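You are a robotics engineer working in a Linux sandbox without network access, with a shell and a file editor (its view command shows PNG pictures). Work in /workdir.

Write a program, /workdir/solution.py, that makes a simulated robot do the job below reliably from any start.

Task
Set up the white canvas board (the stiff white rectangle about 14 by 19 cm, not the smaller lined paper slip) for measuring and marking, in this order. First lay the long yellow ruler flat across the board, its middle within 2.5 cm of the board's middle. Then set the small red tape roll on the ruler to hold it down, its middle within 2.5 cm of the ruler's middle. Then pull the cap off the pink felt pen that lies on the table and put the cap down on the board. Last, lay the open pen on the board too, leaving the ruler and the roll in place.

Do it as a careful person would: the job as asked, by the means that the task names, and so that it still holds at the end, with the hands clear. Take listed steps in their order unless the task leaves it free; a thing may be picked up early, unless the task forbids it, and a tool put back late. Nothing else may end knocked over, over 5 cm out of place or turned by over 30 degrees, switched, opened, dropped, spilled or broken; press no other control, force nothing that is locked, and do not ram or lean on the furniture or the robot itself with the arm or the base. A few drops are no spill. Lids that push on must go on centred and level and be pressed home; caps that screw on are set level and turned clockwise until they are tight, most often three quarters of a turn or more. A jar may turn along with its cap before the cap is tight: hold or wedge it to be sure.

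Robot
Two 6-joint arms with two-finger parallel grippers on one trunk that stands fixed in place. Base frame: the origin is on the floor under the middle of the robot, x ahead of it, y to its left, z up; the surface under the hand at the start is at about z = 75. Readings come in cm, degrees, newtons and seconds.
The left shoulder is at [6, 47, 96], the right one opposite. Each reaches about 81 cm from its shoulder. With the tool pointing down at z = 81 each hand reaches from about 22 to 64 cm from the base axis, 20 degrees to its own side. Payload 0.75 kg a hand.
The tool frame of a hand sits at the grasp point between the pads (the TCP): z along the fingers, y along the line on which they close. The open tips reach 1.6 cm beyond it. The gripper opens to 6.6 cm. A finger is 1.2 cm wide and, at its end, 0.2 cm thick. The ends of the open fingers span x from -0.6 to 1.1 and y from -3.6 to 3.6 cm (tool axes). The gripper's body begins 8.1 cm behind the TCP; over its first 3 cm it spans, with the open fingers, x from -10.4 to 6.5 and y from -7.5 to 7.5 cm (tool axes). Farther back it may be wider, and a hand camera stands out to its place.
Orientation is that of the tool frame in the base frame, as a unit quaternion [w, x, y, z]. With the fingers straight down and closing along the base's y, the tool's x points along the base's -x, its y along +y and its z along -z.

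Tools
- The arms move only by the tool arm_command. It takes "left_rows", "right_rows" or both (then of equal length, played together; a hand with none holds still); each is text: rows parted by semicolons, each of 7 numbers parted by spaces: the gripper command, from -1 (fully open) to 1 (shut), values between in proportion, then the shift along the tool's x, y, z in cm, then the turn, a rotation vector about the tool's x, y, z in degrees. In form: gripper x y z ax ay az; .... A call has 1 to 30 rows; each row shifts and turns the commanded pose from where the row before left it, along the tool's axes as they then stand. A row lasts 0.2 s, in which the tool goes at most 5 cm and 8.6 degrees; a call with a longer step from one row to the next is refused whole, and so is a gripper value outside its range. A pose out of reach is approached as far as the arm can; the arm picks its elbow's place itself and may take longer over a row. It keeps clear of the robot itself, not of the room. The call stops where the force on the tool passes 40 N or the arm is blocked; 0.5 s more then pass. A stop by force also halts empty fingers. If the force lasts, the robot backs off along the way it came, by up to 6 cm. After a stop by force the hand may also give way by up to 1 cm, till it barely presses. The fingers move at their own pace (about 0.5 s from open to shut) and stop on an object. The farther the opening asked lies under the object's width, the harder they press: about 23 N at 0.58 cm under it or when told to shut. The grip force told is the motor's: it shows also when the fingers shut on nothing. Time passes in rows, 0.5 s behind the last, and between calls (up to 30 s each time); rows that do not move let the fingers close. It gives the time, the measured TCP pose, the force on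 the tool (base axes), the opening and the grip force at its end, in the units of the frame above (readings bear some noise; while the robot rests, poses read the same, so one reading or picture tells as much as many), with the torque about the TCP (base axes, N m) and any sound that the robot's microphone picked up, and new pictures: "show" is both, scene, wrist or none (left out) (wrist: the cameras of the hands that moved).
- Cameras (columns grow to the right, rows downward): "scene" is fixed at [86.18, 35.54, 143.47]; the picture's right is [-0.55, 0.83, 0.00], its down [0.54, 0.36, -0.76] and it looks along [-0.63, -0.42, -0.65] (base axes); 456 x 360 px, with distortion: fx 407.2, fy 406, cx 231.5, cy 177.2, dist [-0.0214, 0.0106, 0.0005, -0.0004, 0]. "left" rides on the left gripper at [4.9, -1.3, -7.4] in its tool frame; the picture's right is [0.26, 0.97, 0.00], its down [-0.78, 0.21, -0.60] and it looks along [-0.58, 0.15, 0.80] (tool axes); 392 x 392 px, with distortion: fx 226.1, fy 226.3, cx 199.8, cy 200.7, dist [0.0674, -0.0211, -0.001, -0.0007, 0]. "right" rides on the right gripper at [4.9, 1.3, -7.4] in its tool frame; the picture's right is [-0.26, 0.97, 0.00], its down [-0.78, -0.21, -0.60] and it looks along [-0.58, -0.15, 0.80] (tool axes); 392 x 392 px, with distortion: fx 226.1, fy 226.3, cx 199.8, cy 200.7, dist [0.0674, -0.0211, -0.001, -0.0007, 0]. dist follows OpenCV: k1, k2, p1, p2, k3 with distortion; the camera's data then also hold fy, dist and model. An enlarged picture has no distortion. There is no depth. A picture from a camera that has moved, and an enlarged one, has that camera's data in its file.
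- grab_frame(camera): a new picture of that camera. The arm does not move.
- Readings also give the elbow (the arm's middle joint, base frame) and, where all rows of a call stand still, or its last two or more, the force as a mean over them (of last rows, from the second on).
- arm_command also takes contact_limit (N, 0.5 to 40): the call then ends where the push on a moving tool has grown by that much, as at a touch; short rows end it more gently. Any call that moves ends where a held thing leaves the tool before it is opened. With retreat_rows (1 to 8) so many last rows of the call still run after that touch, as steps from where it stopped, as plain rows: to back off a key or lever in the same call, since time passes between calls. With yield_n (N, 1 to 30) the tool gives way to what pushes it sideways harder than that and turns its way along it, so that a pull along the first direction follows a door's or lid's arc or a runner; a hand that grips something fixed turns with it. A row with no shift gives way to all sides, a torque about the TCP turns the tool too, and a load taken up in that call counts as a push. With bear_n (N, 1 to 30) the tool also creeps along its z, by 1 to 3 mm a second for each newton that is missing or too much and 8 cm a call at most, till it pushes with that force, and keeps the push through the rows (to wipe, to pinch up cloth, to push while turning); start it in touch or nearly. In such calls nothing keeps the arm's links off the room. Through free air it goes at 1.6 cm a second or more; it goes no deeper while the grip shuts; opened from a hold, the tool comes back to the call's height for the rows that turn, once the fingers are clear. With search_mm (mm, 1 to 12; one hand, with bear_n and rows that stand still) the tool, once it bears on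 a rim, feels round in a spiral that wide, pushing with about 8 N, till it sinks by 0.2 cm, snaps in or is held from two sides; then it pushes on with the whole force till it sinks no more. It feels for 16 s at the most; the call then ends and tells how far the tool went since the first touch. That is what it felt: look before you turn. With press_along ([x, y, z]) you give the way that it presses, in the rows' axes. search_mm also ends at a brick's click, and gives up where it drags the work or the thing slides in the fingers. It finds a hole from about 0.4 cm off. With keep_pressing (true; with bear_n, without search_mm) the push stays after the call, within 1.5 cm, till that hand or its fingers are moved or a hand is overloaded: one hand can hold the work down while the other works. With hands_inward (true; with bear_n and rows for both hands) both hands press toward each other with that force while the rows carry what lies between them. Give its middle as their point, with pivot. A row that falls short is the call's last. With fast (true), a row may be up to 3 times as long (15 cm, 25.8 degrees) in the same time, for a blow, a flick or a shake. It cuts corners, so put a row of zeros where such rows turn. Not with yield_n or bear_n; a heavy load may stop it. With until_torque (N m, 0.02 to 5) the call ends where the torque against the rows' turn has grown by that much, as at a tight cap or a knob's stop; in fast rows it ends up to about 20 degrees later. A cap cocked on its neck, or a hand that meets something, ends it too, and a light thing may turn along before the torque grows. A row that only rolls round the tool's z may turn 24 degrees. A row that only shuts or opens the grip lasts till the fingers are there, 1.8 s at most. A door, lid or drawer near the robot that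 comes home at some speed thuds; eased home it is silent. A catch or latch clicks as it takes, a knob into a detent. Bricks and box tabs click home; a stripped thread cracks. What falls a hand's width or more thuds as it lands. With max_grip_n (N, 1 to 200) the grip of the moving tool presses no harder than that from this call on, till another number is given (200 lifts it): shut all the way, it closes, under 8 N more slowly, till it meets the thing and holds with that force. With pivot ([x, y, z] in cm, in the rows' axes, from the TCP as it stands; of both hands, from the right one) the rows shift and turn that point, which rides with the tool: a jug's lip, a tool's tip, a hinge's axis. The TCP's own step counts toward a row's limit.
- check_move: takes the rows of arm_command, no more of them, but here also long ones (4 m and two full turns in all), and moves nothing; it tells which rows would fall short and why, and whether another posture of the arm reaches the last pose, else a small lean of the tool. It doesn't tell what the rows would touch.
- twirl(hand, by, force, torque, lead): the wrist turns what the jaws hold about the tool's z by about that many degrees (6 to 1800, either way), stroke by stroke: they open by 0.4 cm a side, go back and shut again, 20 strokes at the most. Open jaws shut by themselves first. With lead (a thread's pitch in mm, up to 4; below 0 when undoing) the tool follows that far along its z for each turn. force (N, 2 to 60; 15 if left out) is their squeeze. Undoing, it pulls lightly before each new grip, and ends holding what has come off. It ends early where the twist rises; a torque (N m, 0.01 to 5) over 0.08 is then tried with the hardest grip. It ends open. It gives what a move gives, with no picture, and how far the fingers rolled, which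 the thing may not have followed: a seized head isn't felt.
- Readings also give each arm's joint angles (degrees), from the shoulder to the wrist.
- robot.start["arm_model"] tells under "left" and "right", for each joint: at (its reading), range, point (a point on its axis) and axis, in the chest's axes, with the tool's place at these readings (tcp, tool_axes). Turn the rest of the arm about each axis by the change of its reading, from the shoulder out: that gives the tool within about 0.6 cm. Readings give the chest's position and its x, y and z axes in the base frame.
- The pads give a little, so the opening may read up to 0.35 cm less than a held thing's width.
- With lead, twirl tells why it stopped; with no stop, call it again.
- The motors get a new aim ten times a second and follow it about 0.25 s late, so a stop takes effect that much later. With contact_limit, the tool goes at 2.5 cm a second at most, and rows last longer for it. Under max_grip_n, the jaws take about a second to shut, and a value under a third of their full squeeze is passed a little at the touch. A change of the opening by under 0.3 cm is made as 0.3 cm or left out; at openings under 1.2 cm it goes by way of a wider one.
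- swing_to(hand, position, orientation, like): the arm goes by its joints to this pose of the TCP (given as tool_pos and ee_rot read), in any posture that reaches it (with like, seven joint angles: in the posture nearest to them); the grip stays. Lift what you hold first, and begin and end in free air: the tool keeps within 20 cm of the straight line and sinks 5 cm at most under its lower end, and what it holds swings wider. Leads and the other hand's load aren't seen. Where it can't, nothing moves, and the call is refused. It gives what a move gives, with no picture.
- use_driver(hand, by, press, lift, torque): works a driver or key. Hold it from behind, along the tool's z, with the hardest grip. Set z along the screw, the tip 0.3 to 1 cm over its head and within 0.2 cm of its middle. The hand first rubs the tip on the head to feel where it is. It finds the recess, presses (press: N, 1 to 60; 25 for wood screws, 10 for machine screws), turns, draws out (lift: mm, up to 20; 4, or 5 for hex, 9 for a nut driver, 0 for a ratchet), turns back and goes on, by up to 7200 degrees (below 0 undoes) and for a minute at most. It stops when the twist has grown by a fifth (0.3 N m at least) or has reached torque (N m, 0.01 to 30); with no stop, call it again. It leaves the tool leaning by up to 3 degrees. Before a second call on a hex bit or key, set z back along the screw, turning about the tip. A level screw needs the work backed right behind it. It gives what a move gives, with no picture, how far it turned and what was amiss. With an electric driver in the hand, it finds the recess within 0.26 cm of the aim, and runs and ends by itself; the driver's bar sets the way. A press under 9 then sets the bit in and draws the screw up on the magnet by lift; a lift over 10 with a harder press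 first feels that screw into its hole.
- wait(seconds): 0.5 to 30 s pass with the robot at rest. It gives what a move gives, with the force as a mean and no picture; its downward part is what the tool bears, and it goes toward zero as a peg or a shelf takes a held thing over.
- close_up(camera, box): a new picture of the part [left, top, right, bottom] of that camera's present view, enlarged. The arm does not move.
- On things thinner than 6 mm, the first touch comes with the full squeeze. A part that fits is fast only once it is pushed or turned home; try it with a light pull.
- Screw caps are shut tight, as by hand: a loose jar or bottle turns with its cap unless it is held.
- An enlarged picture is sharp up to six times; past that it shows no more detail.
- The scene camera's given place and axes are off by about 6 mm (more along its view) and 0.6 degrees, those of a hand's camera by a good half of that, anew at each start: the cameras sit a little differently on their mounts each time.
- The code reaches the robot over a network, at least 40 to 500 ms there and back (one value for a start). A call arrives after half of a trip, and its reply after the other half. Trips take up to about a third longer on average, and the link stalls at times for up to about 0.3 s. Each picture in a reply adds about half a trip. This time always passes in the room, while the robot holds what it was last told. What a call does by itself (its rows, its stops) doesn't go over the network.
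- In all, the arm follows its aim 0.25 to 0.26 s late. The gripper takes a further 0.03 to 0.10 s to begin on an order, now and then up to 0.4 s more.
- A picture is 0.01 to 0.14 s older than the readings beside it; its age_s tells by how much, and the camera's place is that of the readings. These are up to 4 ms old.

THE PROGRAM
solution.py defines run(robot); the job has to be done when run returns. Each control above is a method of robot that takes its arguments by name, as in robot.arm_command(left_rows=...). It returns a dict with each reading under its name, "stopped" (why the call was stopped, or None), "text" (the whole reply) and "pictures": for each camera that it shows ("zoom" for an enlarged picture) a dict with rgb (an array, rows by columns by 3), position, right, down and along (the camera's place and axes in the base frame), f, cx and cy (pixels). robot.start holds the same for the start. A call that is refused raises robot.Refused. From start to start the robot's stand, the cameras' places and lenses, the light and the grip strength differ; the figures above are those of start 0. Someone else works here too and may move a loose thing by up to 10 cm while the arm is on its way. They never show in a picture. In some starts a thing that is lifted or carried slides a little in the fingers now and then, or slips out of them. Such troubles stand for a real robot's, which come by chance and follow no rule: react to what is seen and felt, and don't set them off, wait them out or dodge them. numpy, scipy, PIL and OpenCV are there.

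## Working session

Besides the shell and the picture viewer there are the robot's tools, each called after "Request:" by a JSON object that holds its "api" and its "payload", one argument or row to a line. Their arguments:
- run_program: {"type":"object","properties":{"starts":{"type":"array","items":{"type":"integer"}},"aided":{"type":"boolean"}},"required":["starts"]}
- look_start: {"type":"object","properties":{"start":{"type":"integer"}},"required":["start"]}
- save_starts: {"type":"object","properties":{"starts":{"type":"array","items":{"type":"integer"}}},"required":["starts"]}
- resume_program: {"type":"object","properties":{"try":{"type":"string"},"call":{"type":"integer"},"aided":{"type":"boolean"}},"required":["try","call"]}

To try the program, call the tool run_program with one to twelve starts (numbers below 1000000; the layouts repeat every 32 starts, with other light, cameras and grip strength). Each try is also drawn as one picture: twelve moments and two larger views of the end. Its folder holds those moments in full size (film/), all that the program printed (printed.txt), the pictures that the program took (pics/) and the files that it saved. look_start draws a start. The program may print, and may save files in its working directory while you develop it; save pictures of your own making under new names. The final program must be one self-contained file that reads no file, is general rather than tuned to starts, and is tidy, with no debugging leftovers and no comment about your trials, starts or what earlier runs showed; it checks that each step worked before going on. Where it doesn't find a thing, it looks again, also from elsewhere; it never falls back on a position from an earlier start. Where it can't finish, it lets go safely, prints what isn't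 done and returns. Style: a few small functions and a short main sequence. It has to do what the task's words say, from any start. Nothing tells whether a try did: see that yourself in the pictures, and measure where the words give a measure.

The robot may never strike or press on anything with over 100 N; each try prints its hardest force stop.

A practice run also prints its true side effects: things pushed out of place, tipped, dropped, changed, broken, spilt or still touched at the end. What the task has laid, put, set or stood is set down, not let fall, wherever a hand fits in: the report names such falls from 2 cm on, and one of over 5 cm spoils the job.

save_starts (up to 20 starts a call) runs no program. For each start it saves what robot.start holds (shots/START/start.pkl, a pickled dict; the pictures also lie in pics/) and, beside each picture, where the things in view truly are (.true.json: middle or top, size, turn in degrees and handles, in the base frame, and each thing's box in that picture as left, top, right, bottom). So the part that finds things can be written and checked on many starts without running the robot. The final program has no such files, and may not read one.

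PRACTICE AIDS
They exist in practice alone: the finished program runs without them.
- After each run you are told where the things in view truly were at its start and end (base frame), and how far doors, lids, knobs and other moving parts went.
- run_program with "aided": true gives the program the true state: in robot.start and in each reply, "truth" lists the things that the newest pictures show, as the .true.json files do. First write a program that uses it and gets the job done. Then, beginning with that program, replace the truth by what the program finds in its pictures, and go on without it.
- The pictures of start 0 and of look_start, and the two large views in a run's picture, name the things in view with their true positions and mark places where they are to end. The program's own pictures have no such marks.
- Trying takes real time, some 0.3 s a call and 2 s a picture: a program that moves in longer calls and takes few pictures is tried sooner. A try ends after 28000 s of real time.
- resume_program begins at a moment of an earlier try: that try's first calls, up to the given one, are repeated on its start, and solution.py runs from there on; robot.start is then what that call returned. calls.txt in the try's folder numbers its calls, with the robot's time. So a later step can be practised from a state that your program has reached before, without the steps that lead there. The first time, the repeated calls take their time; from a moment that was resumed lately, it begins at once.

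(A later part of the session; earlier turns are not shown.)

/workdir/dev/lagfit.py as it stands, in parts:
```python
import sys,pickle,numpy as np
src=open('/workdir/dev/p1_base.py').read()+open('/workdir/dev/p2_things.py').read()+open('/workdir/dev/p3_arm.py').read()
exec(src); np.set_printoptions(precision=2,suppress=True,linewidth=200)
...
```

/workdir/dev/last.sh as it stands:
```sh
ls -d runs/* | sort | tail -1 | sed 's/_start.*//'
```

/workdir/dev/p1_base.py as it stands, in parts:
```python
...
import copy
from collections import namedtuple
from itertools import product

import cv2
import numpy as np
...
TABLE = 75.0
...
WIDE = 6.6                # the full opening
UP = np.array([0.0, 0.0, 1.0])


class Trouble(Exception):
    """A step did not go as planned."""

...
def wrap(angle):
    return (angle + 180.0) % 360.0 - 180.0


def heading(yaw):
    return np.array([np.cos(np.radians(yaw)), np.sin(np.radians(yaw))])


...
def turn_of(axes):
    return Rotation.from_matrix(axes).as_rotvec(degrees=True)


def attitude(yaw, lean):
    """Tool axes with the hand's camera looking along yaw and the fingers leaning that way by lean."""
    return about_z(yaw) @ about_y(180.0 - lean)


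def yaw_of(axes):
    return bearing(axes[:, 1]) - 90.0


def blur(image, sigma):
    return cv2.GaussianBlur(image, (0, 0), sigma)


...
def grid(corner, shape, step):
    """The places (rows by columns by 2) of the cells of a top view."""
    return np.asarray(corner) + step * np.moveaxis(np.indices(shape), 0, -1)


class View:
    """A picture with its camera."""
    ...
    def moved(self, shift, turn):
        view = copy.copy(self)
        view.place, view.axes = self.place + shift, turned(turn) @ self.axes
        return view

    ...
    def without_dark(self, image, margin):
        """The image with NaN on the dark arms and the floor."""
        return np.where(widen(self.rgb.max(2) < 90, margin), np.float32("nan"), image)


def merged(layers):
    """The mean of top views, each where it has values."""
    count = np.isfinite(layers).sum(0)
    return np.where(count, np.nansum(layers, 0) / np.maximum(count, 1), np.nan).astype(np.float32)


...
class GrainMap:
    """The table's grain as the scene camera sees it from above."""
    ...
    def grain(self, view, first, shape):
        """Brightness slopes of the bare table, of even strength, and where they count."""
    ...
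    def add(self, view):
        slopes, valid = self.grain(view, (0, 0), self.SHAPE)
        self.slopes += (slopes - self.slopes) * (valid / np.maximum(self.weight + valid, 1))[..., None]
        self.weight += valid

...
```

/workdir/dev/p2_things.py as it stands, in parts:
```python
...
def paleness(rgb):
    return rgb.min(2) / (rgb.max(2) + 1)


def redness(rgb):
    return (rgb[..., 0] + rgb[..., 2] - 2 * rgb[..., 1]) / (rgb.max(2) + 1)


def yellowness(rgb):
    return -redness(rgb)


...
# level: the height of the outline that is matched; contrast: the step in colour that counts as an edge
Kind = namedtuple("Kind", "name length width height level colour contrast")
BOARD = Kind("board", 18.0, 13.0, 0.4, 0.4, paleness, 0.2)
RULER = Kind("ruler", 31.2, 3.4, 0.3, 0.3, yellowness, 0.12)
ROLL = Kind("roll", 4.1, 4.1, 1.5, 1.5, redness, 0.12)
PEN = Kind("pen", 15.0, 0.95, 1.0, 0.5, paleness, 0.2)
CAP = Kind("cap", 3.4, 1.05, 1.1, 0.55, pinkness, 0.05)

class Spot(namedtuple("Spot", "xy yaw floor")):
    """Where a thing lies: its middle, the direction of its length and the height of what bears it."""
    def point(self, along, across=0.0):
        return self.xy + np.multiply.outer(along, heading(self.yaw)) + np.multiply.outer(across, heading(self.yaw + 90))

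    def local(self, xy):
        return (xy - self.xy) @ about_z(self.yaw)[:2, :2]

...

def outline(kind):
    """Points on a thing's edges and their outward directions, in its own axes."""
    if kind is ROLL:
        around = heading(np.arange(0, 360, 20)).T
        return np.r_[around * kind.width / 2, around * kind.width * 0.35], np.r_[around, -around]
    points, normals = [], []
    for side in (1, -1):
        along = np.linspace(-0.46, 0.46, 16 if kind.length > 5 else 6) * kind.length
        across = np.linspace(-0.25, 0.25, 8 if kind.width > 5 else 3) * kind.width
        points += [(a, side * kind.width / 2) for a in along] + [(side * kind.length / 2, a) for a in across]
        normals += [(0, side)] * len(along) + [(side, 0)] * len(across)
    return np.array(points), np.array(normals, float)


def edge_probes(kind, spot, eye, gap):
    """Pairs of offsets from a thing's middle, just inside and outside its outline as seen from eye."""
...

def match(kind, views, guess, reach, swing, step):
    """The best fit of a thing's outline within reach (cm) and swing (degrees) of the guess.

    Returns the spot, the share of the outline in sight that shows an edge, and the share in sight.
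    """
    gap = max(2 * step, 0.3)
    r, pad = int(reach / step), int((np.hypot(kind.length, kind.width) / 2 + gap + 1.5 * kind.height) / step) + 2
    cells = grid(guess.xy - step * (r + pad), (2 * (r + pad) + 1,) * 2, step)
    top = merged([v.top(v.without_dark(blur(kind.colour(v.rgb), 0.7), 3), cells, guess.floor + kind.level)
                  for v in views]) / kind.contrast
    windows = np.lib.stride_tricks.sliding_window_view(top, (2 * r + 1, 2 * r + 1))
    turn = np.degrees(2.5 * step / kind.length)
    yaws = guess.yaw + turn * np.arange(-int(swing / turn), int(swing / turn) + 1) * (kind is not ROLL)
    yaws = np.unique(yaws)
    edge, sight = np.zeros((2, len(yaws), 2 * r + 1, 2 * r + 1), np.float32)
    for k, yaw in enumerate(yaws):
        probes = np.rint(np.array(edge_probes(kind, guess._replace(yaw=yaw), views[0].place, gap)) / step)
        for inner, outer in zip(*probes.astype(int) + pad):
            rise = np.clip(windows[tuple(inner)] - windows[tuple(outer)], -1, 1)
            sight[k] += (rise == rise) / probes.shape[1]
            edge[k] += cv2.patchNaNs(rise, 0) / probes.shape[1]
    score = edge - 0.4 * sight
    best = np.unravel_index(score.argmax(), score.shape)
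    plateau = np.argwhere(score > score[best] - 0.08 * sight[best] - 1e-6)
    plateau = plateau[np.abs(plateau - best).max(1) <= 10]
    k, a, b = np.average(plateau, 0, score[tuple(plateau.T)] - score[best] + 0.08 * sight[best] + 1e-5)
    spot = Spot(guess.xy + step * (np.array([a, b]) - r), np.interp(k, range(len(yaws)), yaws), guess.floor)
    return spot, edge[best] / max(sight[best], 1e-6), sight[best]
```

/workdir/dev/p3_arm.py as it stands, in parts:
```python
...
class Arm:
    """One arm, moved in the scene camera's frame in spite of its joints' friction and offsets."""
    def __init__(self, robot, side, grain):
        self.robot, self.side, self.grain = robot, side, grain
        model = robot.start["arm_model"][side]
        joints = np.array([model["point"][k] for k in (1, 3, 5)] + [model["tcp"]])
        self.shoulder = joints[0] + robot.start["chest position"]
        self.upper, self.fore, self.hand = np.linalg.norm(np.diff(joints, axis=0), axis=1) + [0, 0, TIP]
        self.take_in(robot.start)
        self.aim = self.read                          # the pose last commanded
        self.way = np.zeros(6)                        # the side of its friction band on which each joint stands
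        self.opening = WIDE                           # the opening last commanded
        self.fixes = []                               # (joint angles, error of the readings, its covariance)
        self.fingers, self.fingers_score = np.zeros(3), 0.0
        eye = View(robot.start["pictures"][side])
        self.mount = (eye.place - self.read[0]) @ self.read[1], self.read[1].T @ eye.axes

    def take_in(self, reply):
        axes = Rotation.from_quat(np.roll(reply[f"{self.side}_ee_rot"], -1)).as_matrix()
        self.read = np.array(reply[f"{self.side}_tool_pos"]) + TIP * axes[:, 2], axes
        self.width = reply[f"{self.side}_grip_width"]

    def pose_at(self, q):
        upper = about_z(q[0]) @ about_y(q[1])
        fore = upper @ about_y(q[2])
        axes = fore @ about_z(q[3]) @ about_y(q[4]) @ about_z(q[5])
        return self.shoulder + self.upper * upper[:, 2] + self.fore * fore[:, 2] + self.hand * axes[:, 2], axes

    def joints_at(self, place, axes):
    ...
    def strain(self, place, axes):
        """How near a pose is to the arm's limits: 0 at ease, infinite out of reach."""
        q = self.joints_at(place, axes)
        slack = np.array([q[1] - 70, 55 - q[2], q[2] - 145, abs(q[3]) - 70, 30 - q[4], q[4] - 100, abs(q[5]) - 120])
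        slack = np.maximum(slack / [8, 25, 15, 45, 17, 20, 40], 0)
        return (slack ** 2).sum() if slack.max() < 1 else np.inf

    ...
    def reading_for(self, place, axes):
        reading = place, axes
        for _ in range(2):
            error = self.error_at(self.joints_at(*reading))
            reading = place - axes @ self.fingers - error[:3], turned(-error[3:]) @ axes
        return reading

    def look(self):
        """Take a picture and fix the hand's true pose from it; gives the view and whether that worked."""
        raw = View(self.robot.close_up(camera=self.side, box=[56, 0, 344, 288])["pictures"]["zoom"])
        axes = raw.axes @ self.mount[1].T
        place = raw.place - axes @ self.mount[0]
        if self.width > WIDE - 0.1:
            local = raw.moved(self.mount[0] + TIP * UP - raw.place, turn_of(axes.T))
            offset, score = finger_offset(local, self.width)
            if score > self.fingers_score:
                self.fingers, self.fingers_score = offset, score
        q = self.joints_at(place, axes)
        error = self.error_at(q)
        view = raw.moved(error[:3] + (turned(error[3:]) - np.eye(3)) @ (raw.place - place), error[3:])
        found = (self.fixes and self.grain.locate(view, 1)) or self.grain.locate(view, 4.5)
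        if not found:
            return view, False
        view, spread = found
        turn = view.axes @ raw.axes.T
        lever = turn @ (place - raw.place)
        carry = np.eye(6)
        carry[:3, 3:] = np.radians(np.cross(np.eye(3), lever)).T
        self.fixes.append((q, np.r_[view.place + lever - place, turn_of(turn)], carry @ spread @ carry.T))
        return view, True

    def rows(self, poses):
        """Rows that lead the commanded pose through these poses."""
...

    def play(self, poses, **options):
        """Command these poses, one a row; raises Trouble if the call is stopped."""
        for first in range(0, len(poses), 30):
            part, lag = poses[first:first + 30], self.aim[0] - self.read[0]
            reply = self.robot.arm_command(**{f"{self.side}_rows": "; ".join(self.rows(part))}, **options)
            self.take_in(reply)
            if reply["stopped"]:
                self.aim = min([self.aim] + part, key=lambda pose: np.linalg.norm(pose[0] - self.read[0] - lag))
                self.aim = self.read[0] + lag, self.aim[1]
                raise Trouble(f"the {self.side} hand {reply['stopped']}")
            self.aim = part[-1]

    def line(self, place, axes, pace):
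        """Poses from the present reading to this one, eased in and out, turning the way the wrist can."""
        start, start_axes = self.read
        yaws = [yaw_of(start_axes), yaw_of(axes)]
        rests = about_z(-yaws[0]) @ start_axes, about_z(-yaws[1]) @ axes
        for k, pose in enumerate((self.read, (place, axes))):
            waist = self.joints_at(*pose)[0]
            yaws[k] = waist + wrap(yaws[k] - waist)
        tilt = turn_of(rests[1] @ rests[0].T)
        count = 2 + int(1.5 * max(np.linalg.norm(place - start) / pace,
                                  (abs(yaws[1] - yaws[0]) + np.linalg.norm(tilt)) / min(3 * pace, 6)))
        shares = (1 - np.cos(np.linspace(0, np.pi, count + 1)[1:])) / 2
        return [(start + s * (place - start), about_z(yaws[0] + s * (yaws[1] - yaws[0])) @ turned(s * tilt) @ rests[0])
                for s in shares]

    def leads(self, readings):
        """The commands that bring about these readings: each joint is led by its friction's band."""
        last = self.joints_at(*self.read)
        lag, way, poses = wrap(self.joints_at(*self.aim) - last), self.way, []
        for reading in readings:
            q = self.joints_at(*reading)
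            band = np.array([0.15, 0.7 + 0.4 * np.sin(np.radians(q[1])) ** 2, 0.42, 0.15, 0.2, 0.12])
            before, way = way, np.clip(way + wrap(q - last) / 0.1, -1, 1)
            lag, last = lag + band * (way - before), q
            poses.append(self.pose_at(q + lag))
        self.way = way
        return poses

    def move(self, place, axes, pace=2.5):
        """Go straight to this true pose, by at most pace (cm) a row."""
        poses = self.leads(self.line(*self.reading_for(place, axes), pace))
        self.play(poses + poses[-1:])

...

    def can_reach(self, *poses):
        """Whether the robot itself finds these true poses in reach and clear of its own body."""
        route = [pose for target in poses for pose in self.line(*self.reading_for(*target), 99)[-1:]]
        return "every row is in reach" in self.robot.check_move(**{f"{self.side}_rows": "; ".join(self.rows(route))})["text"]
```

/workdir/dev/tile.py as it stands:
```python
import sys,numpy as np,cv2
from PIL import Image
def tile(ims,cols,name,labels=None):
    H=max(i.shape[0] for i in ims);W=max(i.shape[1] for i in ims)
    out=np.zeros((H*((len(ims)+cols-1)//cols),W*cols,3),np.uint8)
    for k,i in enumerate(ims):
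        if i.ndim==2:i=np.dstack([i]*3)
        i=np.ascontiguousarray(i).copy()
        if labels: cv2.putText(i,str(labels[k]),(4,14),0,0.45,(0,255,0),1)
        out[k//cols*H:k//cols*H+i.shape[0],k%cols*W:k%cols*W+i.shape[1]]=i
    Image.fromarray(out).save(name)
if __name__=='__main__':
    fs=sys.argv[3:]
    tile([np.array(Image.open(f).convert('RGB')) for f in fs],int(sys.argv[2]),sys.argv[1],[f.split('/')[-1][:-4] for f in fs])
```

```bash
cd /workdir/dev; cp p3_arm.py old_p3.py; python3 - <<'E'
import re
s=open('p3_arm.py').read()
s=s.replace("""        self.way = np.zeros(6)                        # the side of its friction band on which each joint stands
""","""        self.way = np.zeros(6)                        # the side of its friction band on which each joint stands
        self.sag = np.zeros(6)                        # how far each joint trails its command, friction apart
""")
s=s.replace("""        self.width = reply[f"{self.side}_grip_width"]
""","""        self.width, self.push = reply[f"{self.side}_grip_width"], reply[f"{self.side}_ft_force"][2]
""")
a=s.index("    def play(self"); b=s.index("    def line(self")
s=s[:a]+'''    def send(self, rows):
        """Run rows; raises Trouble if the call is stopped."""
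        reply = self.robot.arm_command(**{f"{self.side}_rows": "; ".join(rows)})
        self.take_in(reply)
        if reply["stopped"]:
            self.aim, self.way, self.sag = self.read, np.zeros(6), np.zeros(6)
            raise Trouble(f"the {self.side} hand {reply['stopped']}")

    def play(self, poses):
        """Command these poses, one a row."""
        for first in range(0, len(poses), 30):
            part = poses[first:first + 30]
            self.send(self.rows(part))
            self.aim = part[-1]

'''+s[b:]
a=s.index("    def leads(self"); b=s.index("    def can_reach(self")
s=s[:a]+'''    def move(self, place, axes, pace=2.5, free=True):
        """Go straight to this true pose, by at most pace (cm) a row, leading each joint by its friction."""
        last, poses = self.joints_at(*self.read), []
        for reading in self.line(*self.reading_for(place, axes), pace):
            q = self.joints_at(*reading)
            self.way, last = np.clip(self.way + wrap(q - last) / 0.1, -1, 1), q
            band = [0.15, 0.8 + 0.3 * np.sin(np.radians(q[1])) ** 2, 0.35, 0.15, 0.2, 0.12]
            poses.append(self.pose_at(q + self.sag + band * self.way))
        self.play(poses + poses[-1:])
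        if free:
            self.sag += 0.6 * np.clip(wrap(last - self.joints_at(*self.read)), -1.5, 1.5)

    def shift(self, step, pace=1.0, free=True):
        place, axes = self.pose()
        self.move(place + step, axes, pace, free)

    def lower(self, place, axes):
        """Come down on this true pose and rest there without pressing; gives the height that is left."""
        for _ in range(3):
            self.move(place + 0.8 * UP, axes, 1.0, free=self.opening > 0)
            if np.linalg.norm((self.pose()[0] - place)[:2]) < 0.35:
                break
        self.move(place, axes, 0.4, free=False)
        for _ in range(3):
            left = self.pose()[0][2] - place[2]
            if left < 0.05 or self.push > 11:
                break
            self.play([(self.aim[0] - min(left + 0.05, 0.25) * UP, self.aim[1])] * 2)
        self.way = np.zeros(6)
        self.play([self.pose_at(self.joints_at(*self.read) + self.sag)] * 2)
        return self.pose()[0][2] - place[2]

    def set_opening(self, *openings):
        """Command these openings, one a row, and give the fingers time."""
        self.opening = openings[-1]
        self.send([f"{1 - 2 * width / WIDE:.4f} 0 0 0 0 0 0" for width in openings + openings[-1:] * 2])

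'''+s[b:]
open('p3_arm.py','w').write(s)

s=open('p2_things.py').read()
s=s.replace("""    return -redness(rgb)
""","""    return 0.5 * paleness(rgb) - redness(rgb)
""")
a=s.index("def match(")
s=s[:a]+'''def match(kind, cameras, guess, reach, swing, step):
    """The best fit of a thing's outline within reach (cm) and swing (degrees) of the guess.

    Cameras holds a list of views for each camera. Returns the spot, the share of the outline in
    sight that shows an edge, and the share in sight, summed over the cameras.
    """
    gap = max(2 * step, 0.3)
    r, pad = int(reach / step), int((np.hypot(kind.length, kind.width) / 2 + gap + 1.5 * kind.height) / step) + 2
    cells = grid(guess.xy - step * (r + pad), (2 * (r + pad) + 1,) * 2, step)
    turn = np.degrees(2.5 * step / kind.length)
    count = 0 if kind is ROLL else int(swing / turn)
    yaws = guess.yaw + turn * np.arange(-count, count + 1)
    edge, sight = np.zeros((2, len(yaws), 2 * r + 1, 2 * r + 1), np.float32)
    for views in cameras:
        top = merged([v.top(v.without_dark(blur(kind.colour(v.rgb), 0.7), 3), cells, guess.floor + kind.level)
                      for v in views]) / kind.contrast
        windows = np.lib.stride_tricks.sliding_window_view(top, (2 * r + 1, 2 * r + 1))
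        for k, yaw in enumerate(yaws):
            probes = np.rint(np.array(edge_probes(kind, guess._replace(yaw=yaw), views[0].place, gap)) / step)
            for inner, outer in zip(*probes.astype(int) + pad):
                rise = np.clip(windows[tuple(inner)] - windows[tuple(outer)], -1, 1)
                sight[k] += (rise == rise) / probes.shape[1]
                edge[k] += cv2.patchNaNs(rise, 0) / probes.shape[1]
    score = edge - 0.4 * sight - 0.06 / reach * np.linalg.norm(cells[pad:-pad, pad:-pad] - guess.xy, axis=2)
    best = np.unravel_index(score.argmax(), score.shape)
    plateau = np.argwhere(score > score[best] - 0.08 * sight[best] - 1e-6)
    plateau = plateau[np.abs(plateau - best).max(1) <= 10]
    k, a, b = np.average(plateau, 0, score[tuple(plateau.T)] - score[best] + 0.08 * sight[best] + 1e-5)
    spot = Spot(guess.xy + step * (np.array([a, b]) - r), np.interp(k, range(len(yaws)), yaws), guess.floor)
    return spot, edge[best] / max(sight[best], 1e-6), sight[best]

'''
open('p2_things.py','w').write(s)
E
cat > p4_desk.py <<'E'


# ---------------------------------------------------------------- what lies where

class Desk:
    """The two arms and the things on the table, as last seen."""
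    STEP = 0.25
    CELLS = grid((12.0, -52.0), (232, 400), STEP)

    def __init__(self, robot):
        self.robot, self.grain = robot, GrainMap()
        self.left, self.right = self.arms = [Arm(robot, side, self.grain) for side in ("left", "right")]
        self.eye = View(robot.start["pictures"]["scene"])
        self.spots, self.clutter = {}, None
        self.held = {}                                # for each arm that holds a thing: its kind and the grip

    def scene_views(self, places, most=8):
        """Close-ups of the scene camera that cover these places on the table."""
        size = np.array(self.eye.rgb.shape[1::-1])
        box = size // 2.6
        corners = np.array(list(product(*np.linspace(0, size - box, 25).astype(int).T)))
        pixels = self.eye.pixels(np.c_[places, np.full(len(places), TABLE)])
        inside = ((pixels > corners[:, None] + 2) & (pixels < corners[:, None] + box - 2)).all(2)
        views = []
        while len(views) < most and inside.sum(1).max() > 0.01 * len(places):
            counts = inside.sum(1)
            ties = np.flatnonzero(counts == counts.max())
            best = ties[np.linalg.norm(corners[ties] - corners[ties].mean(0), axis=1).argmin()]
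            part = [int(value) for value in np.r_[corners[best], corners[best] + box]]
            views.append(View(self.robot.close_up(camera="scene", box=part)["pictures"]["zoom"]))
            inside &= ~inside[best]
        return views

    def support(self, xy, kind):
        """The height of what bears a thing of this kind with its middle at this place."""
        bases = {BOARD: (), RULER: (BOARD,)}.get(kind, (BOARD, RULER))
        return max([TABLE] + [self.spots[base].floor + base.height for base in bases
                              if base in self.spots and self.spots[base].gap(base, xy) < 0])

    def find(self, kind, cameras, guess, reach, swing):
        """Look for a thing around a guess and note where it lies; tells whether it was seen."""
        spot = match(kind, cameras, guess, reach, swing, 0.25)[0]
        spot = spot._replace(floor=self.support(spot.xy, kind))
        spot, edge, sight = match(kind, cameras, spot, 1.2, min(swing, 60 / kind.length), 0.08)
        if edge > 0.65 and sight > 0.35:
            self.spots[kind] = spot
        return edge > 0.65 and sight > 0.35

    def seek(self, kind):
        """Look for a thing with the hands' cameras, from several places."""
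        for arm, (x, y, yaw) in product(self.arms[::-1], ((32, 30, 0), (36, 14, -20), (30, 20, -60), (30, 34, 30))):
            side = np.sign(arm.shoulder[1])
            arm.move(np.array([x, side * y, TABLE + 22]), attitude(side * yaw, -10))
            found = self.find(kind, [[arm.look()]], ANYWHERE, 42, 90)
            arm.park()
            if found:
                return
        raise Trouble(f"the {kind.name} is nowhere to be seen")

    def survey(self, *kinds):
        """With the arms out of the way, find these things and map whatever else lies about."""
        views = self.scene_views(self.CELLS[24:216:8, 16:368:8].reshape(-1, 2))
        for view in views:
            self.grain.add(view)
        self.spots = {}
        for kind in kinds:
            if not self.find(kind, [views], ANYWHERE, 42, 90):
                self.seek(kind)
        light = merged([np.linalg.norm(np.gradient(v.top(v.without_dark(blur(np.log(v.rgb + 20), 1.5), 3),
                                                         self.CELLS, TABLE), self.STEP, axis=(0, 1)), axis=0).max(2)
                        for v in views])
        clutter = ~(light < 0.6)
        for kind, spot in self.spots.items():
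            clutter &= spot.gap(kind, self.CELLS) > 0.9 + kind.height
        self.clutter = self.STEP * cv2.distanceTransform((~clutter).astype(np.uint8), cv2.DIST_L2, 3)

    def check(self, kind, arm):
        """Look at a thing again from where this hand is; gives how far it lies from where it was thought."""
        guess = self.spots[kind]
        around = np.r_[guess.point(np.linspace(-0.6, 0.6, 9) * kind.length), guess.point(0, np.array([-3, 3]))]
        cameras = [views for views in ([arm.look()], self.scene_views(around, 2)) if views]
        if not self.find(kind, cameras, guess, min(11, kind.length), 10 if kind.length > 10 else 0):
            raise Trouble(f"the {kind.name} is not where it was")
        return np.linalg.norm(self.spots[kind].xy - guess.xy)

    def room(self, places, level, *ignored):
        """The least distance from these places to anything that may stand higher than level."""
        cells = np.clip(np.rint((places - self.CELLS[0, 0]) / self.STEP), 0, np.array(self.clutter.shape) - 1)
        gaps = [spot.gap(kind, places).min() for kind, spot in self.spots.items()
                if kind not in ignored and spot.floor + kind.height > level + 0.05]
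        return min(gaps + [self.clutter[tuple(cells.astype(int).T)].min() + 0.3])
E
cat > p5_job.py <<'E'


# ---------------------------------------------------------------- handling

class Grip(namedtuple("Grip", "arm shift turn lean")):
    """How a hand holds a thing: how far along it, turned from its length by how much, and its lean."""

    def pose(self, spot, lift=0.0):
        height = spot.floor + 0.55 * abs(np.sin(np.radians(self.lean))) + lift
        return np.r_[spot.point(self.shift), height], attitude(spot.yaw + self.turn, self.lean)


def crowding(room, wanted):
    return 8 * max(0.0, 1 - room / wanted) ** 2


def awkwardness(desk, kind, grip, spot):
    """How ill this grip suits a thing at this spot: the arm's strain and the want of room for the hand."""
    cost = sum(grip.arm.strain(*grip.pose(spot, lift)) for lift in (0, HIGH))
    if cost == np.inf:
        return cost
    place, axes = grip.pose(spot)
    fingers = place + np.array(list(product((-0.6, 1.0), (kind.width / 2 + GAP) * np.array([1, -1]), [0]))) @ axes.T
    body = place + np.array(list(product((7, -10.4), np.linspace(-7.5, 7.5, 7), [-9]))) @ axes.T
    body = body[body[:, 2] < TABLE + 8.5]
    cost += crowding(desk.room(fingers[:, :2], spot.floor, kind, *PARTS.get(kind, ())), 1.2)
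    if len(body):
        cost += 0.1 * crowding(desk.room(body[:, :2], body[:, 2].min() - 2.5), 3.0)
    return cost


def best_goal(desk, kind, grip, goals):
    """The cost and the spot of the goal that suits this grip best. Goals are (cost, spot) pairs."""
    start = grip.arm.joints_at(*grip.pose(desk.spots[kind]))
    best = np.inf, None
    for cost, goal in sorted(goals, key=lambda pair: pair[0]):
        if cost < best[0]:
            end = grip.arm.joints_at(*grip.pose(goal))
            twist = abs(end[3] + end[5] - start[3] - start[5])
            cost += awkwardness(desk, kind, grip, goal) + (twist / 200) ** 2
            best = min(best, (cost, goal), key=lambda pair: pair[0])
    return best


def best_grip(desk, kind, grips, goals):
    """The grip with which a thing is best brought to one of the goals, or None."""
    spot, plans = desk.spots[kind], []
    for grip in grips:
        cost = awkwardness(desk, kind, grip, spot) + (grip.shift / 7) ** 2 + (grip.lean / 45) ** 2
        if cost < np.inf:
            rest, goal = best_goal(desk, kind, grip, goals)
            plans += [(cost + rest, grip, goal)] * (goal is not None)
    for _, grip, goal in sorted(plans, key=lambda plan: plan[0])[:25]:
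        if grip.arm.can_reach(grip.pose(spot, HIGH), grip.pose(spot), grip.pose(goal, CARRY), grip.pose(goal)):
            return grip
    return None


def any_grips(desk, kind):
    shifts = np.arange(-6, 7, 1.5) if kind.length > 10 else [0.0]
    turns = range(0, 360, 20) if kind is ROLL else (0, 180)
    return [Grip(*choice) for choice in product(desk.arms, shifts, turns, (0, 10, 20, 30))
            if abs(choice[1]) < kind.length / 3]


def make_sure_held(arm, kind):
    if not kind.width - 0.55 < arm.width < kind.width + 0.4:
        raise Trouble(f"the {kind.name} is not in the {arm.side} hand")


def take(desk, kind, grip):
    """Grip a thing where it lies, looking twice on the way down."""
    arm = grip.arm
    arm.move(*grip.pose(desk.spots[kind], HIGH))
    for lift in (7.5, 3.0):
        arm.move(*grip.pose(desk.spots[kind], lift), 1.5)
        if desk.check(kind, arm) > 2.5:
            raise Trouble(f"the {kind.name} has been moved")
    arm.set_opening(kind.width + 2 * GAP)
    if arm.lower(*grip.pose(desk.spots[kind], kind.depth)) > 0.6:
        raise Trouble(f"something is in the way beside the {kind.name}")
    arm.set_opening(kind.width + GAP, kind.width + 0.3, 0)
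    make_sure_held(arm, kind)
    desk.held[arm] = kind, grip


def carry(desk, kind, grip, base, goals):
    """Carry a held thing low to the best of the goals on base and rest it there."""
    arm = grip.arm
    arm.shift((desk.spots[kind].floor + CARRY + 0.3 - arm.pose()[0][2]) * UP, 0.7)
    for _ in range(3):
        goal = best_goal(desk, kind, grip, goals(desk))[1]
        if goal is None:
            break
        make_sure_held(arm, kind)
        arm.move(*grip.pose(goal._replace(floor=TABLE), CARRY), 2.0)
        if base is None:
            arm.look()
        if base is None or desk.check(base, arm) < 0.6:
            make_sure_held(arm, kind)
            arm.lower(*grip.pose(goal, min(kind.depth, 0.1) - 0.05))
            desk.spots[kind] = goal
            return
    raise Trouble(f"there is no place for the {kind.name}")


def release(desk, arm):
    """Open the fingers a little and rise."""
    desk.held.pop(arm, None)
    arm.set_opening(*np.minimum(arm.width + np.array([0.0, 0.5, 1.0, 1.6]), WIDE))
    arm.shift(1.5 * UP, 0.5, free=False)
    arm.shift(6 * UP)


def bring(desk, kind, base, goals):
    """Pick a thing up, put it at one of the goals and let go of it."""
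    grip = best_grip(desk, kind, any_grips(desk, kind), goals(desk))
    if grip is None:
        raise Trouble(f"no hand reaches the {kind.name}")
    take(desk, kind, grip)
    carry(desk, kind, grip, base, goals)
    release(desk, grip.arm)


def clear_hands(desk):
    """Set down whatever the hands still hold and take them out of the way."""
    for arm, (kind, grip) in list(desk.held.items()):
        place, axes = arm.pose()
        if arm.width > kind.width / 2:
            with suppress(Trouble):
                arm.lower(*grip._replace(shift=0).pose(Spot(place[:2], yaw_of(axes) - grip.turn,
                                                            desk.support(place[:2], kind)), 0.1))
    for arm in desk.arms:
        with suppress(Trouble):
            if arm.opening == 0:
                release(desk, arm)
        arm.park()


# ---------------------------------------------------------------- the job

def footprint(kind, spot):
    return spot.point(*outline(kind)[0].T)


def ruler_goals(desk):
    board = desk.spots[BOARD]
    goals = []
    for shift, turn, flip in product((0, -0.6, 0.6), (0, -8, 8, -16, 16, -30, 30), (0, 180)):
        spot = Spot(board.point(shift), board.yaw + turn + flip, TABLE + BOARD.height)
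        cost = crowding(desk.room(footprint(RULER, spot), spot.floor, RULER), 2.0)
        goals.append((cost + 0.1 * abs(shift) + (turn / 10) ** 2, spot))
    return goals


def roll_goals(desk):
    ruler = desk.spots[RULER]
    return [(0.0, Spot(ruler.xy, yaw, ruler.floor + RULER.height)) for yaw in range(-90, 91, 30)]


def board_goals(kind, desk):
    """Spots on the bare board for the pen or its cap, with room from its edges and all that is on it."""
    board, goals = desk.spots[BOARD], []
    turns = range(0, 360, 15) if kind is CAP else [flip + turn for flip in (0, 180) for turn in (0, -8, 8, -16, 16)]
    alongs = (-6.0, -4.0, 4.0, 6.0) if kind is CAP else (-1.0, 0.0, 1.0)
    for along, across, turn in product(alongs, (-4.6, -4.1, -3.6, 3.6, 4.1, 4.6), turns):
        spot = Spot(board.point(along, across), board.yaw + turn, TABLE + BOARD.height)
        places = footprint(kind, spot)
        room = min(desk.room(places, spot.floor, kind), -board.gap(BOARD, places).max())
        if room > 0:
            goals.append((crowding(room, 2.0), spot))
    return goals


def cap_goals(desk):
    """Spots for the cap that leave the pen's best spot free."""
    pen = best_goal(desk, PEN, pen_grip(desk), board_goals(PEN, desk))[1]
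    return [(cost + (crowding(pen.gap(PEN, spot.xy), 4.0) if pen else 0), spot) for cost, spot in board_goals(CAP, desk)]


def pen_grip(desk):
    return Grip(desk.right, -4.0, 0, 35)


def cap_grip(desk):
    return Grip(desk.left, 0.2, 180, 32)


def meeting_goals(desk):
    """Spots on the bare table where the right hand can hold the pen while the left pulls at its cap."""
    goals = []
    for x, y, yaw in product(range(28, 50, 2), range(-22, 0, 2), (75, 90, 105, 120)):
        spot = Spot(np.array([x, y], float), yaw, TABLE)
        room = desk.room(footprint(PEN, spot), TABLE, PEN, CAP)
        if room > 1.0:
            costs = [awkwardness(desk, CAP, cap_grip(desk), spot._replace(xy=spot.point(CAP_AT + pull))) for pull in (0, PULL)]
            goals.append((crowding(room, 3.0) + sum(costs), spot))
    return goals


def uncap(desk):
    """Pull the cap off with both hands, then put cap and pen on the board."""
    hold, pull = pen_grip(desk), cap_grip(desk)
    if best_grip(desk, PEN, [hold], meeting_goals(desk)) is None:
        return bring(desk, PEN, None, meeting_goals)
    take(desk, PEN, hold)
    carry(desk, PEN, hold, None, meeting_goals)
    pen = desk.spots[PEN]
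    desk.spots[CAP] = pen._replace(xy=pen.point(CAP_AT))
    take(desk, CAP, pull)
    for grip in (hold, pull):
        grip.arm.shift(1.0 * UP, 0.5, free=False)
    pull.arm.shift(PULL * np.r_[heading(pen.yaw), 0], 1.0, free=False)
    make_sure_held(hold.arm, PEN)
    carry(desk, CAP, pull, BOARD, cap_goals)
    release(desk, pull.arm)
    pull.arm.look()
    pull.arm.park()
    carry(desk, PEN, hold, BOARD, partial(board_goals, PEN))
    release(desk, hold.arm)
    hold.arm.look()


def off_middle(desk, kind, base):
    return np.linalg.norm(desk.spots[kind].xy - desk.spots[base].xy)


def run(robot):
    desk = Desk(robot)
    for _ in range(8):
        try:
            clear_hands(desk)
            desk.survey(BOARD, RULER, ROLL, PEN, CAP)
            pen = desk.spots[PEN]
            if pen.local(desk.spots[CAP].xy)[0] < 0:
                desk.spots[PEN] = pen._replace(yaw=pen.yaw + 180)
            if off_middle(desk, RULER, BOARD) > 1.8:
                bring(desk, RULER, BOARD, ruler_goals)
            elif off_middle(desk, ROLL, RULER) > 1.8:
                bring(desk, ROLL, RULER, roll_goals)
            else:
                uncap(desk)
                clear_hands(desk)
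                desk.survey()
                return
        except Trouble as trouble:
            print(trouble)
E
python3 - <<'E'
s=open('/workdir/dev/p1_base.py').read()
s=s.replace("from collections import namedtuple\n","from collections import namedtuple\nfrom contextlib import suppress\nfrom functools import partial\n")
s=s.replace("UP = np.array([0.0, 0.0, 1.0])\n","""UP = np.array([0.0, 0.0, 1.0])
HIGH, CARRY = 12.0, 3.5   # the fingertips' height over the table on the way, empty and with a thing
GAP = 1.1                 # the room between a thing and each finger on the way down
CAP_AT, PULL = 5.9, 8.0   # the cap's middle from the shut pen's, and how far it is pulled
""")
open('/workdir/dev/p1_base.py','w').write(s)
s=open('/workdir/dev/p2_things.py').read()
s=s.replace('''Kind = namedtuple("Kind", "name length width height level colour contrast")''','''# depth: the fingertips' height over what bears the thing, as it is gripped
Kind = namedtuple("Kind", "name length width height level colour contrast depth")''')
s=s.replace("paleness, 0.2)\nRULER","paleness, 0.2, 0.0)\nRULER").replace("yellowness, 0.12)","yellowness, 0.12, 0.0)").replace("redness, 0.12)","redness, 0.12, 0.35)").replace("0.5, paleness, 0.2)","0.5, paleness, 0.2, 0.1)").replace("pinkness, 0.05)","pinkness, 0.05, 0.1)\nPARTS = {PEN: [CAP], CAP: [PEN]}")
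s=s.replace("def outline(kind):",'ANYWHERE = Spot(np.array([40.0, -4.0]), 0.0, TABLE)\n\n\ndef outline(kind):')
open('/workdir/dev/p2_things.py','w').write(s)
s=open('/workdir/dev/p3_arm.py').read()
s=s.replace("; gives the view and whether that worked.",", if it can be; gives the view.").replace("return view, False","return view").replace("return view, True","return view")
s=s.replace("    def can_reach(self",'''    def park(self):
        """Rise, go out of the scene camera's way and open."""
        place, rest = self.pose()[0], np.array([33.0, 0.98 * self.shoulder[1], 114.0])
        if place[2] < TABLE + HIGH - 2:
            self.shift((TABLE + HIGH - place[2]) * UP, 1.5, free=False)
        if np.linalg.norm(place - rest) > 5:
            self.move(rest, attitude(0, 0))
        if self.opening < WIDE:
            self.set_opening(WIDE)

    def can_reach(self''')
open('/workdir/dev/p3_arm.py','w').write(s)
E
cat > hooks.py <<'E'

# ================= development wrapper
import pickle as _pk, time as _tm, traceback as _tb
np.set_printoptions(precision=2,suppress=True,linewidth=220)
_OUT=[];_LOG=[]
def dbg(*a): _OUT.append(' '.join(str(x) for x in a))
def _truth(names=('ruler','canvas board','paper tape roll','felt pen','felt pen cap')):
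    for _,_,r in _LOG[::-1]:
        if 'truth' in r:
            return {t['name']:t for t in r['truth'] if t['name'] in names and not (t['centre'][1]<-42 and t['centre'][2]>80)}
    return {}
class _Spy:
    def __init__(s,robot): s._r=robot; s.start=robot.start; s.Refused=robot.Refused; _LOG.append(('start',{},robot.start))
    def __getattr__(s,n):
        def f(**k):
            r=getattr(s._r,n)(**k); _LOG.append((n,k,r))
            if n=='check_move' and 'every row is in reach' not in r['text']: dbg('   check_move:',r['text'][:200].replace('\n',' '))
            return r
        return f
def _F(h):
    for _,_,r in _LOG[::-1]:
        if h+'_ft_force' in r: return np.array(r[h+'_ft_force']),r[h+'_gripper_force']
def _near(s): return ' '.join(f"{k}{t['centre']}y{t['yaw']:.0f}t{t['tilt']}" for k,t in _truth().items() if np.linalg.norm(np.array(t['centre'])-s.pose()[0])<11 and k!='canvas board')
def _n(): return f'#{len(_LOG)-1}'
_move=Arm.move
def _m(s,p,R,pace=2.5,free=True):
    try: _move(s,p,R,pace,free)
    finally:
        n,nR=s.pose(); dbg(_n(),s.side[0],'move',p.round(1),'err',n-p,turn_of(nR@R.T).round(1),'F',_F(s.side)[0].round(),'w',s.width,_near(s) if s.opening==0 else '')
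Arm.move=_m
_lower=Arm.lower
def _lo(s,p,R):
    h=_lower(s,p,R); dbg(_n(),s.side[0],'LOWERED',s.pose()[0]-p,'Fz',[r[s.side+'_ft_force'][2] for n,k,r in _LOG[-4:] if n=='arm_command']); return h
Arm.lower=_lo
_look=Arm.look
def _l(s):
    b=s.pose(); n=len(s.fixes); v=_look(s); a=s.pose(); ok=len(s.fixes)>n
    dbg(_n(),s.side[0],'LOOK',ok,'like %.2f'%getattr(s.grain,'note',0),'chg',a[0]-b[0],turn_of(a[1]@b[1].T).round(1),'fing',s.fingers)
    _LOG[-1][2]['view']=(v.place,v.axes,ok)
    return v
Arm.look=_l
_so=Arm.set_opening
def _s(s,*o):
    try: _so(s,*o)
    finally: dbg(_n(),s.side[0],'open %.1f'%o[-1],'w',s.width,'grip',_F(s.side)[1],'F',_F(s.side)[0].round(),'at',s.pose()[0],_near(s))
Arm.set_opening=_s
_match=match
def match(kind,cameras,guess,reach,swing,step):
    r=_match(kind,cameras,guess,reach,swing,step)
    if step<0.2: dbg(_n(),'  see',kind.name,r[0].xy,'yaw %.1f floor %.1f edge %.2f sight %.2f'%(r[0].yaw,r[0].floor,r[1],r[2])); _LOG[-1][2].setdefault('seen',[]).append((kind.name,tuple(r[0]),r[1],r[2]))
    return r
_take=take
def take(desk,kind,grip): dbg('TAKE',kind.name,grip.arm.side,grip[1:]); return _take(desk,kind,grip)
_print=print
def print(*a): dbg('PRINT',*a); _print(*[str(x)[:110] for x in a])
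_run=run
def run(robot):
    try: _run(_Spy(robot))
    except Exception: dbg(_tb.format_exc()); _print(_tb.format_exc()[-400:])
    dbg('cpu %.0f'%_tm.process_time())
    open('out.txt','w').write('\n'.join(_OUT)+'\n'); _pk.dump(_LOG,open('log.pkl','wb'))
E
cat > build.sh <<'E'
cd /workdir/dev; cat p1_base.py p2_things.py p3_arm.py p4_desk.py p5_job.py "$@" > ../solution.py; python3 -c "import ast;ast.parse(open('../solution.py').read())"
E
sh build.sh hooks.py; python3 -m pyflakes ../solution.py 2>&1 | head
```

```text
python3.13: No module named pyflakes
```

```bash
cd /workdir/dev; sed -i 's/self.move(place + 0.8 \* UP, axes, 1.0, free=self.opening > 0)/self.move(place + 0.8 * UP, axes, 1.0)/' p3_arm.py; sh build.sh hooks.py
```

```text
(no output)
```

Request:
{"api": "run_program", "payload": {
  "starts": [0],
  "aided": true
}}

```text
start 0: the program ran to its end; ended at 12 s after 8 calls; force stops 0; side effects: none; picture: runs/007_start0/film.png
truly, at the start (base frame, cm): ruler middle [34.0, -25.0, 75.1], turned 90.0 degrees; canvas board middle [40.0, 6.0, 75.2], turned 90.0 degrees; paper tape roll middle [40.0, 25.0, 75.7], turned 90.0 degrees; felt pen middle [52.3, -25.0, 75.5], turned 90.0 degrees; roller drum middle [57.5, 0.0, 76.6], turned to 0.6 degrees (shut 0.0, open 360.0); lined note slip middle [57.5, 15.5, 75.0], its own corners [[60.7, 8.8, 75.0], [61.8, 21.5, 75.0], [54.3, 22.2, 75.0], [53.2, 9.5, 75.0]], 100% lying open; felt pen cap middle [58.5, -25.0, 75.5], turned 90.0 degrees; rubber stamp middle [56.0, 28.5, 78.9], turned 105.0 degrees; rubber roller middle [58.4, -6.6, 76.2], turned 98.0 degrees; gel pen cap middle [64.2, -44.7, 88.2], turned 172.0 degrees; ballpoint pen cap middle [65.6, -43.7, 87.6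], turned 127.0 degrees; paper burnisher middle [66.5, 10.0, 75.3], turned 102.0 degrees; lamp cut-out middle [67.6, -22.6, 75.0], its own corners [[68.6, -25.3, 75.0], [68.9, -22.1, 75.0], [65.8, -21.4, 75.0], [67.1, -25.0, 75.0]], 100% lying open; permanent marker cap middle [67.0, -47.4, 87.7], turned 90.0 degrees; gel pen middle [64.8, -45.2, 82.4], turned 172.0 degrees; envelope cut-out middle [68.5, -14.6, 75.0], its own corners [[69.8, -17.3, 75.0], [70.5, -12.2, 75.1], [67.2, -11.7, 75.1], [66.5, -16.9, 75.0]], 100% lying open
truly, at the end (base frame, cm): ruler middle [34.0, -25.0, 75.1], turned 90.0 degrees; canvas board middle [40.0, 6.0, 75.2], turned 90.0 degrees; paper tape roll middle [40.0, 25.0, 75.7], turned 90.0 degrees; felt pen middle [52.3, -25.0, 75.5], turned 90.0 degrees; felt pen cap middle [63.1, -48.4, 89.4], turned -91.0 degrees; felt pen cap middle [64.2, -50.1, 88.6], turned -41.0 degrees; gel pen cap middle [64.2, -44.7, 88.2], turned 172.0 degrees; ballpoint pen cap middle [65.6, -43.7, 87.6], turned 127.0 degrees; permanent marker cap middle [67.0, -47.4, 87.7], turned 90.0 degrees; whiteboard marker cap middle [67.0, -49.1, 87.1], turned 28.0 degrees
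truly, parts that move: roller drum turns from 0 (shut) to 360 (open) degrees: 0.6 at the start, 0.6 to 0.6 on the way, 0.6 at the end
                                              ~~~~~~~~~~~~~~^^^^^^^^^^^^^^^^^^^^^^^^^^^^^^^^^^
  File "solution.py", line 114, in without_dark
    return np.where(widen(self.rgb.max(2) < 90, margin), np.float32("nan"), image)
           ~~~~~~~~^^^^^^^^^^^^^^^^^^^^^^^^^^^^^^^^^^^^^^^^^^^^^^^^^^^^^^^^^^^^^^^
ValueError: operands could not be broadcast together with shapes (360,456) () (360,456,3)
```

```bash
cd /workdir; cut -c1-200 $(sh dev/last.sh)_start0/out.txt | head -150
```

```text
#1 l move [ 33.   46.1 114. ] err [-0.11  0.17 -0.16] [-1.   0.1 -0.1] F [-3. -1. -9.] w 6.6 
#2 r move [ 33.  -46.1 114. ] err [ 0.02 -0.21 -0.07] [ 0.8  0.1 -0.2] F [-0.  0. -9.] w 6.6 
#8   see board [40.29  7.02] yaw -89.3 floor 75.0 edge 1.00 sight 1.00
#8   see ruler [ 34.68 -23.72] yaw -89.2 floor 75.0 edge 1.00 sight 1.00
#8   see roll [40.11 26.06] yaw 0.0 floor 75.0 edge 1.00 sight 0.81
#8   see pen [ 53.17 -23.78] yaw -0.1 floor 75.0 edge 1.00 sight 1.00
#8   see cap [ 59.15 -23.56] yaw -4.0 floor 75.0 edge 1.00 sight 1.00
Traceback (most recent call last):
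  File "solution.py", line 947, in run
    try: _run(_Spy(robot))
         ~~~~^^^^^^^^^^^^^
  File "solution.py", line 875, in run
    desk.survey(BOARD, RULER, ROLL, PEN, CAP)
    ~~~~~~~~~~~^^^^^^^^^^^^^^^^^^^^^^^^^^^^^^
  File "solution.py", line 620, in survey
    light = merged([np.linalg.norm(np.gradient(v.top(v.without_dark(blur(np.log(v.rgb + 20), 1.5), 3),
                                                     ~~~~~~~~~~~~~~^^^^^^^^^^^^^^^^^^^^^^^^^^^^^^^^^^
  File "solution.py", line 114, in without_dark
    return np.where(widen(self.rgb.max(2) < 90, margin), np.float32("nan"), image)
           ~~~~~~~~^^^^^^^^^^^^^^^^^^^^^^^^^^^^^^^^^^^^^^^^^^^^^^^^^^^^^^^^^^^^^^^
ValueError: operands could not be broadcast together with shapes (360,456) () (360,456,3) 

cpu 6
```

```bash
cd /workdir/dev; python3 - <<'E'
s=open('p4_desk.py').read()
a=s.index("        light = merged("); b=s.index("        for kind, spot in self.spots.items():\n            clutter")
s=s[:a]+'''        tops = [view.top(view.without_dark(blur(np.log(view.rgb[..., 1] + 20), 1.5), 3), self.CELLS, TABLE) for view in views]
        clutter = ~(merged([np.hypot(*np.gradient(top, self.STEP)) for top in tops]) < 0.4)
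'''+s[b:]
open('p4_desk.py','w').write(s)
E
cat > replay.py <<'E'
import sys,pickle,numpy as np,time
sys.path.insert(0,'/workdir/dev')
from tile import tile
src=''.join(open(f'/workdir/dev/{f}.py').read() for f in('p1_base','p2_things','p3_arm','p4_desk','p5_job'))
exec(compile(src,'sol','exec')); np.set_printoptions(precision=2,suppress=True,linewidth=200)
def load(run): return pickle.load(open(f'/workdir/runs/{run}/log.pkl','rb'))
class Replay:
    def __init__(s,L): s.L=L; s.start=L[0][2]; s.i=0
    def nxt(s,**k): s.i+=1; return s.L[s.i][2]
    arm_command=close_up=nxt
    def check_move(s,**k): return {'text':'every row is in reach'}
def first_views(L):
    V=[]
    for n,k,r in L[1:]:
        if n=='close_up' and k['camera']=='scene': V.append(View(r['pictures']['zoom']))
        elif V: break
    return V
def desk_of(run,kinds=None):
    L=load(run); d=Desk(Replay(L)); V=first_views(L); d.scene_views=lambda *a:V
    d.survey(*(kinds or(BOARD,RULER,ROLL,PEN,CAP))); return d,V,L
def topview(V,step=0.125,corner=(12.,-52),size=(58,100),z=TABLE):
    c=grid(corner,(int(size[0]/step),int(size[1]/step)),step)
    return np.nan_to_num(merged([v.top(v.rgb,c,z) for v in V])).astype(np.uint8)
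E
cat > t_plan.py <<'E'
from replay import *
ims=[]
for run in sys.argv[1:]:
    d,V,L=desk_of(run); im=topview(V); m=cv2.resize((d.clutter==0).astype(np.uint8),None,fx=2,fy=2)>0
    im[m]=im[m]//2+np.array([0,0,120],np.uint8); ims.append(im)
    def show(k,g,goals):
        t=time.time(); G=goals(d); gr=best_grip(d,k,g,G)
        if gr is None: print(run,k.name,'NONE'); return
        c,goal=best_goal(d,k,gr,G); print(run,k.name,gr.arm.side,gr[1:],'pick %.2f'%awkwardness(d,k,gr,d.spots[k]),'goal %.2f'%c,goal.xy,round(goal.yaw),gr.arm.joints_at(*gr.pose(goal)).round(),'%.1fs'%(time.time()-t)); d.spots[k]=goal
    show(RULER,any_grips(d,RULER),ruler_goals); show(ROLL,any_grips(d,ROLL),roll_goals); show(PEN,[pen_grip(d)],meeting_goals)
    p=d.spots[PEN]; d.spots[CAP]=p._replace(xy=p.point(CAP_AT)); print('   left',d.left.joints_at(*cap_grip(d).pose(d.spots[CAP])).round())
    show(CAP,[cap_grip(d)],cap_goals); show(PEN,[pen_grip(d)],partial(board_goals,PEN))
tile(ims,2,'t.png')
E
python3 t_plan.py 006_start0 006_start1 006_start2
```

```text
006_start0 ruler right (np.float64(1.5), 180, 30) pick 0.69 goal 0.11 [40.29  6.43] -89 [ 50.  64.  55.  30.  41. -60.] 0.4s
006_start0 roll left (0.0, 240, 0) pick 0.00 goal 0.03 [40.29  6.43] -30 [-50.  60.  57.  -0.  62. 100.] 0.1s
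006_start0 pen right (-4.0, 0, 35) pick 0.30 goal 2.28 [ 36. -18.] 105 [  21.   43.  105.   56.   43. -130.] 0.1s
   left [-62.  67.  52. -13.  31.  23.]
006_start0 cap left (0.2, 180, 32) pick 0.73 goal 0.98 [35.64 10.97] 91 [-40.  43. 101. -62.  27. 104.] 0.1s
006_start0 pen right (-4.0, 0, 35) pick 0.06 goal 0.77 [44.88  7.08] 91 [ 44.  67.  52.  39.  42. -72.] 0.0s
006_start1 ruler right (np.float64(4.5), 180, 0) pick 0.05 goal 0.21 [33.12  4.42] -90 [ 60.  63.  53.   0.  64. -30.] 0.2s
006_start1 roll left (0.0, 240, 0) pick 0.00 goal 0.00 [33.12  4.42] -30 [-58.  55.  67.  -0.  58.  92.] 0.1s
006_start1 pen right (-4.0, 0, 35) pick 0.71 goal 2.02 [ 44. -12.] 90 [  26.   49.   91.   57.   38. -110.] 0.1s
   left [-47.  71.  43. -30.  45.  60.]
006_start1 cap left (0.2, 180, 32) pick 0.87 goal 1.12 [28.53  1.  ] 90 [-57.  46.  94. -56.  20.  83.] 0.1s
006_start1 pen right (-4.0, 0, 35) pick 0.00 goal 0.67 [37.72  5.03] 90 [ 48.  56.  76.  49.  30. -81.] 0.0s
006_start2 ruler right (np.float64(3.0), 180, 0) pick 0.09 goal 0.18 [30.53  4.22] -90 [ 63.  62.  54.   0.  64. -27.] 0.2s
006_start2 roll left (0.0, 240, 0) pick 0.00 goal 0.00 [30.53  4.22] -30 [-60.  53.  71.  -0.  56.  90.] 0.1s
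006_start2 pen right (-4.0, 0, 35) pick 0.86 goal 1.18 [40. -2.] 90 [ 40.  52.  85.  57.  32. -97.] 0.1s
   left [-43.  53.  80. -47.  32.  84.]
006_start2 cap left (0.2, 180, 32) pick 0.44 goal 1.88 [25.89  8.78] 90 [-53.  38. 114. -83.  18. 115.] 0.1s
006_start2 pen right (-4.0, 0, 35) pick 0.03 goal 0.68 [35.12  4.85] 90 [ 51.  53.  81.  53.  28. -84.] 0.0s
```

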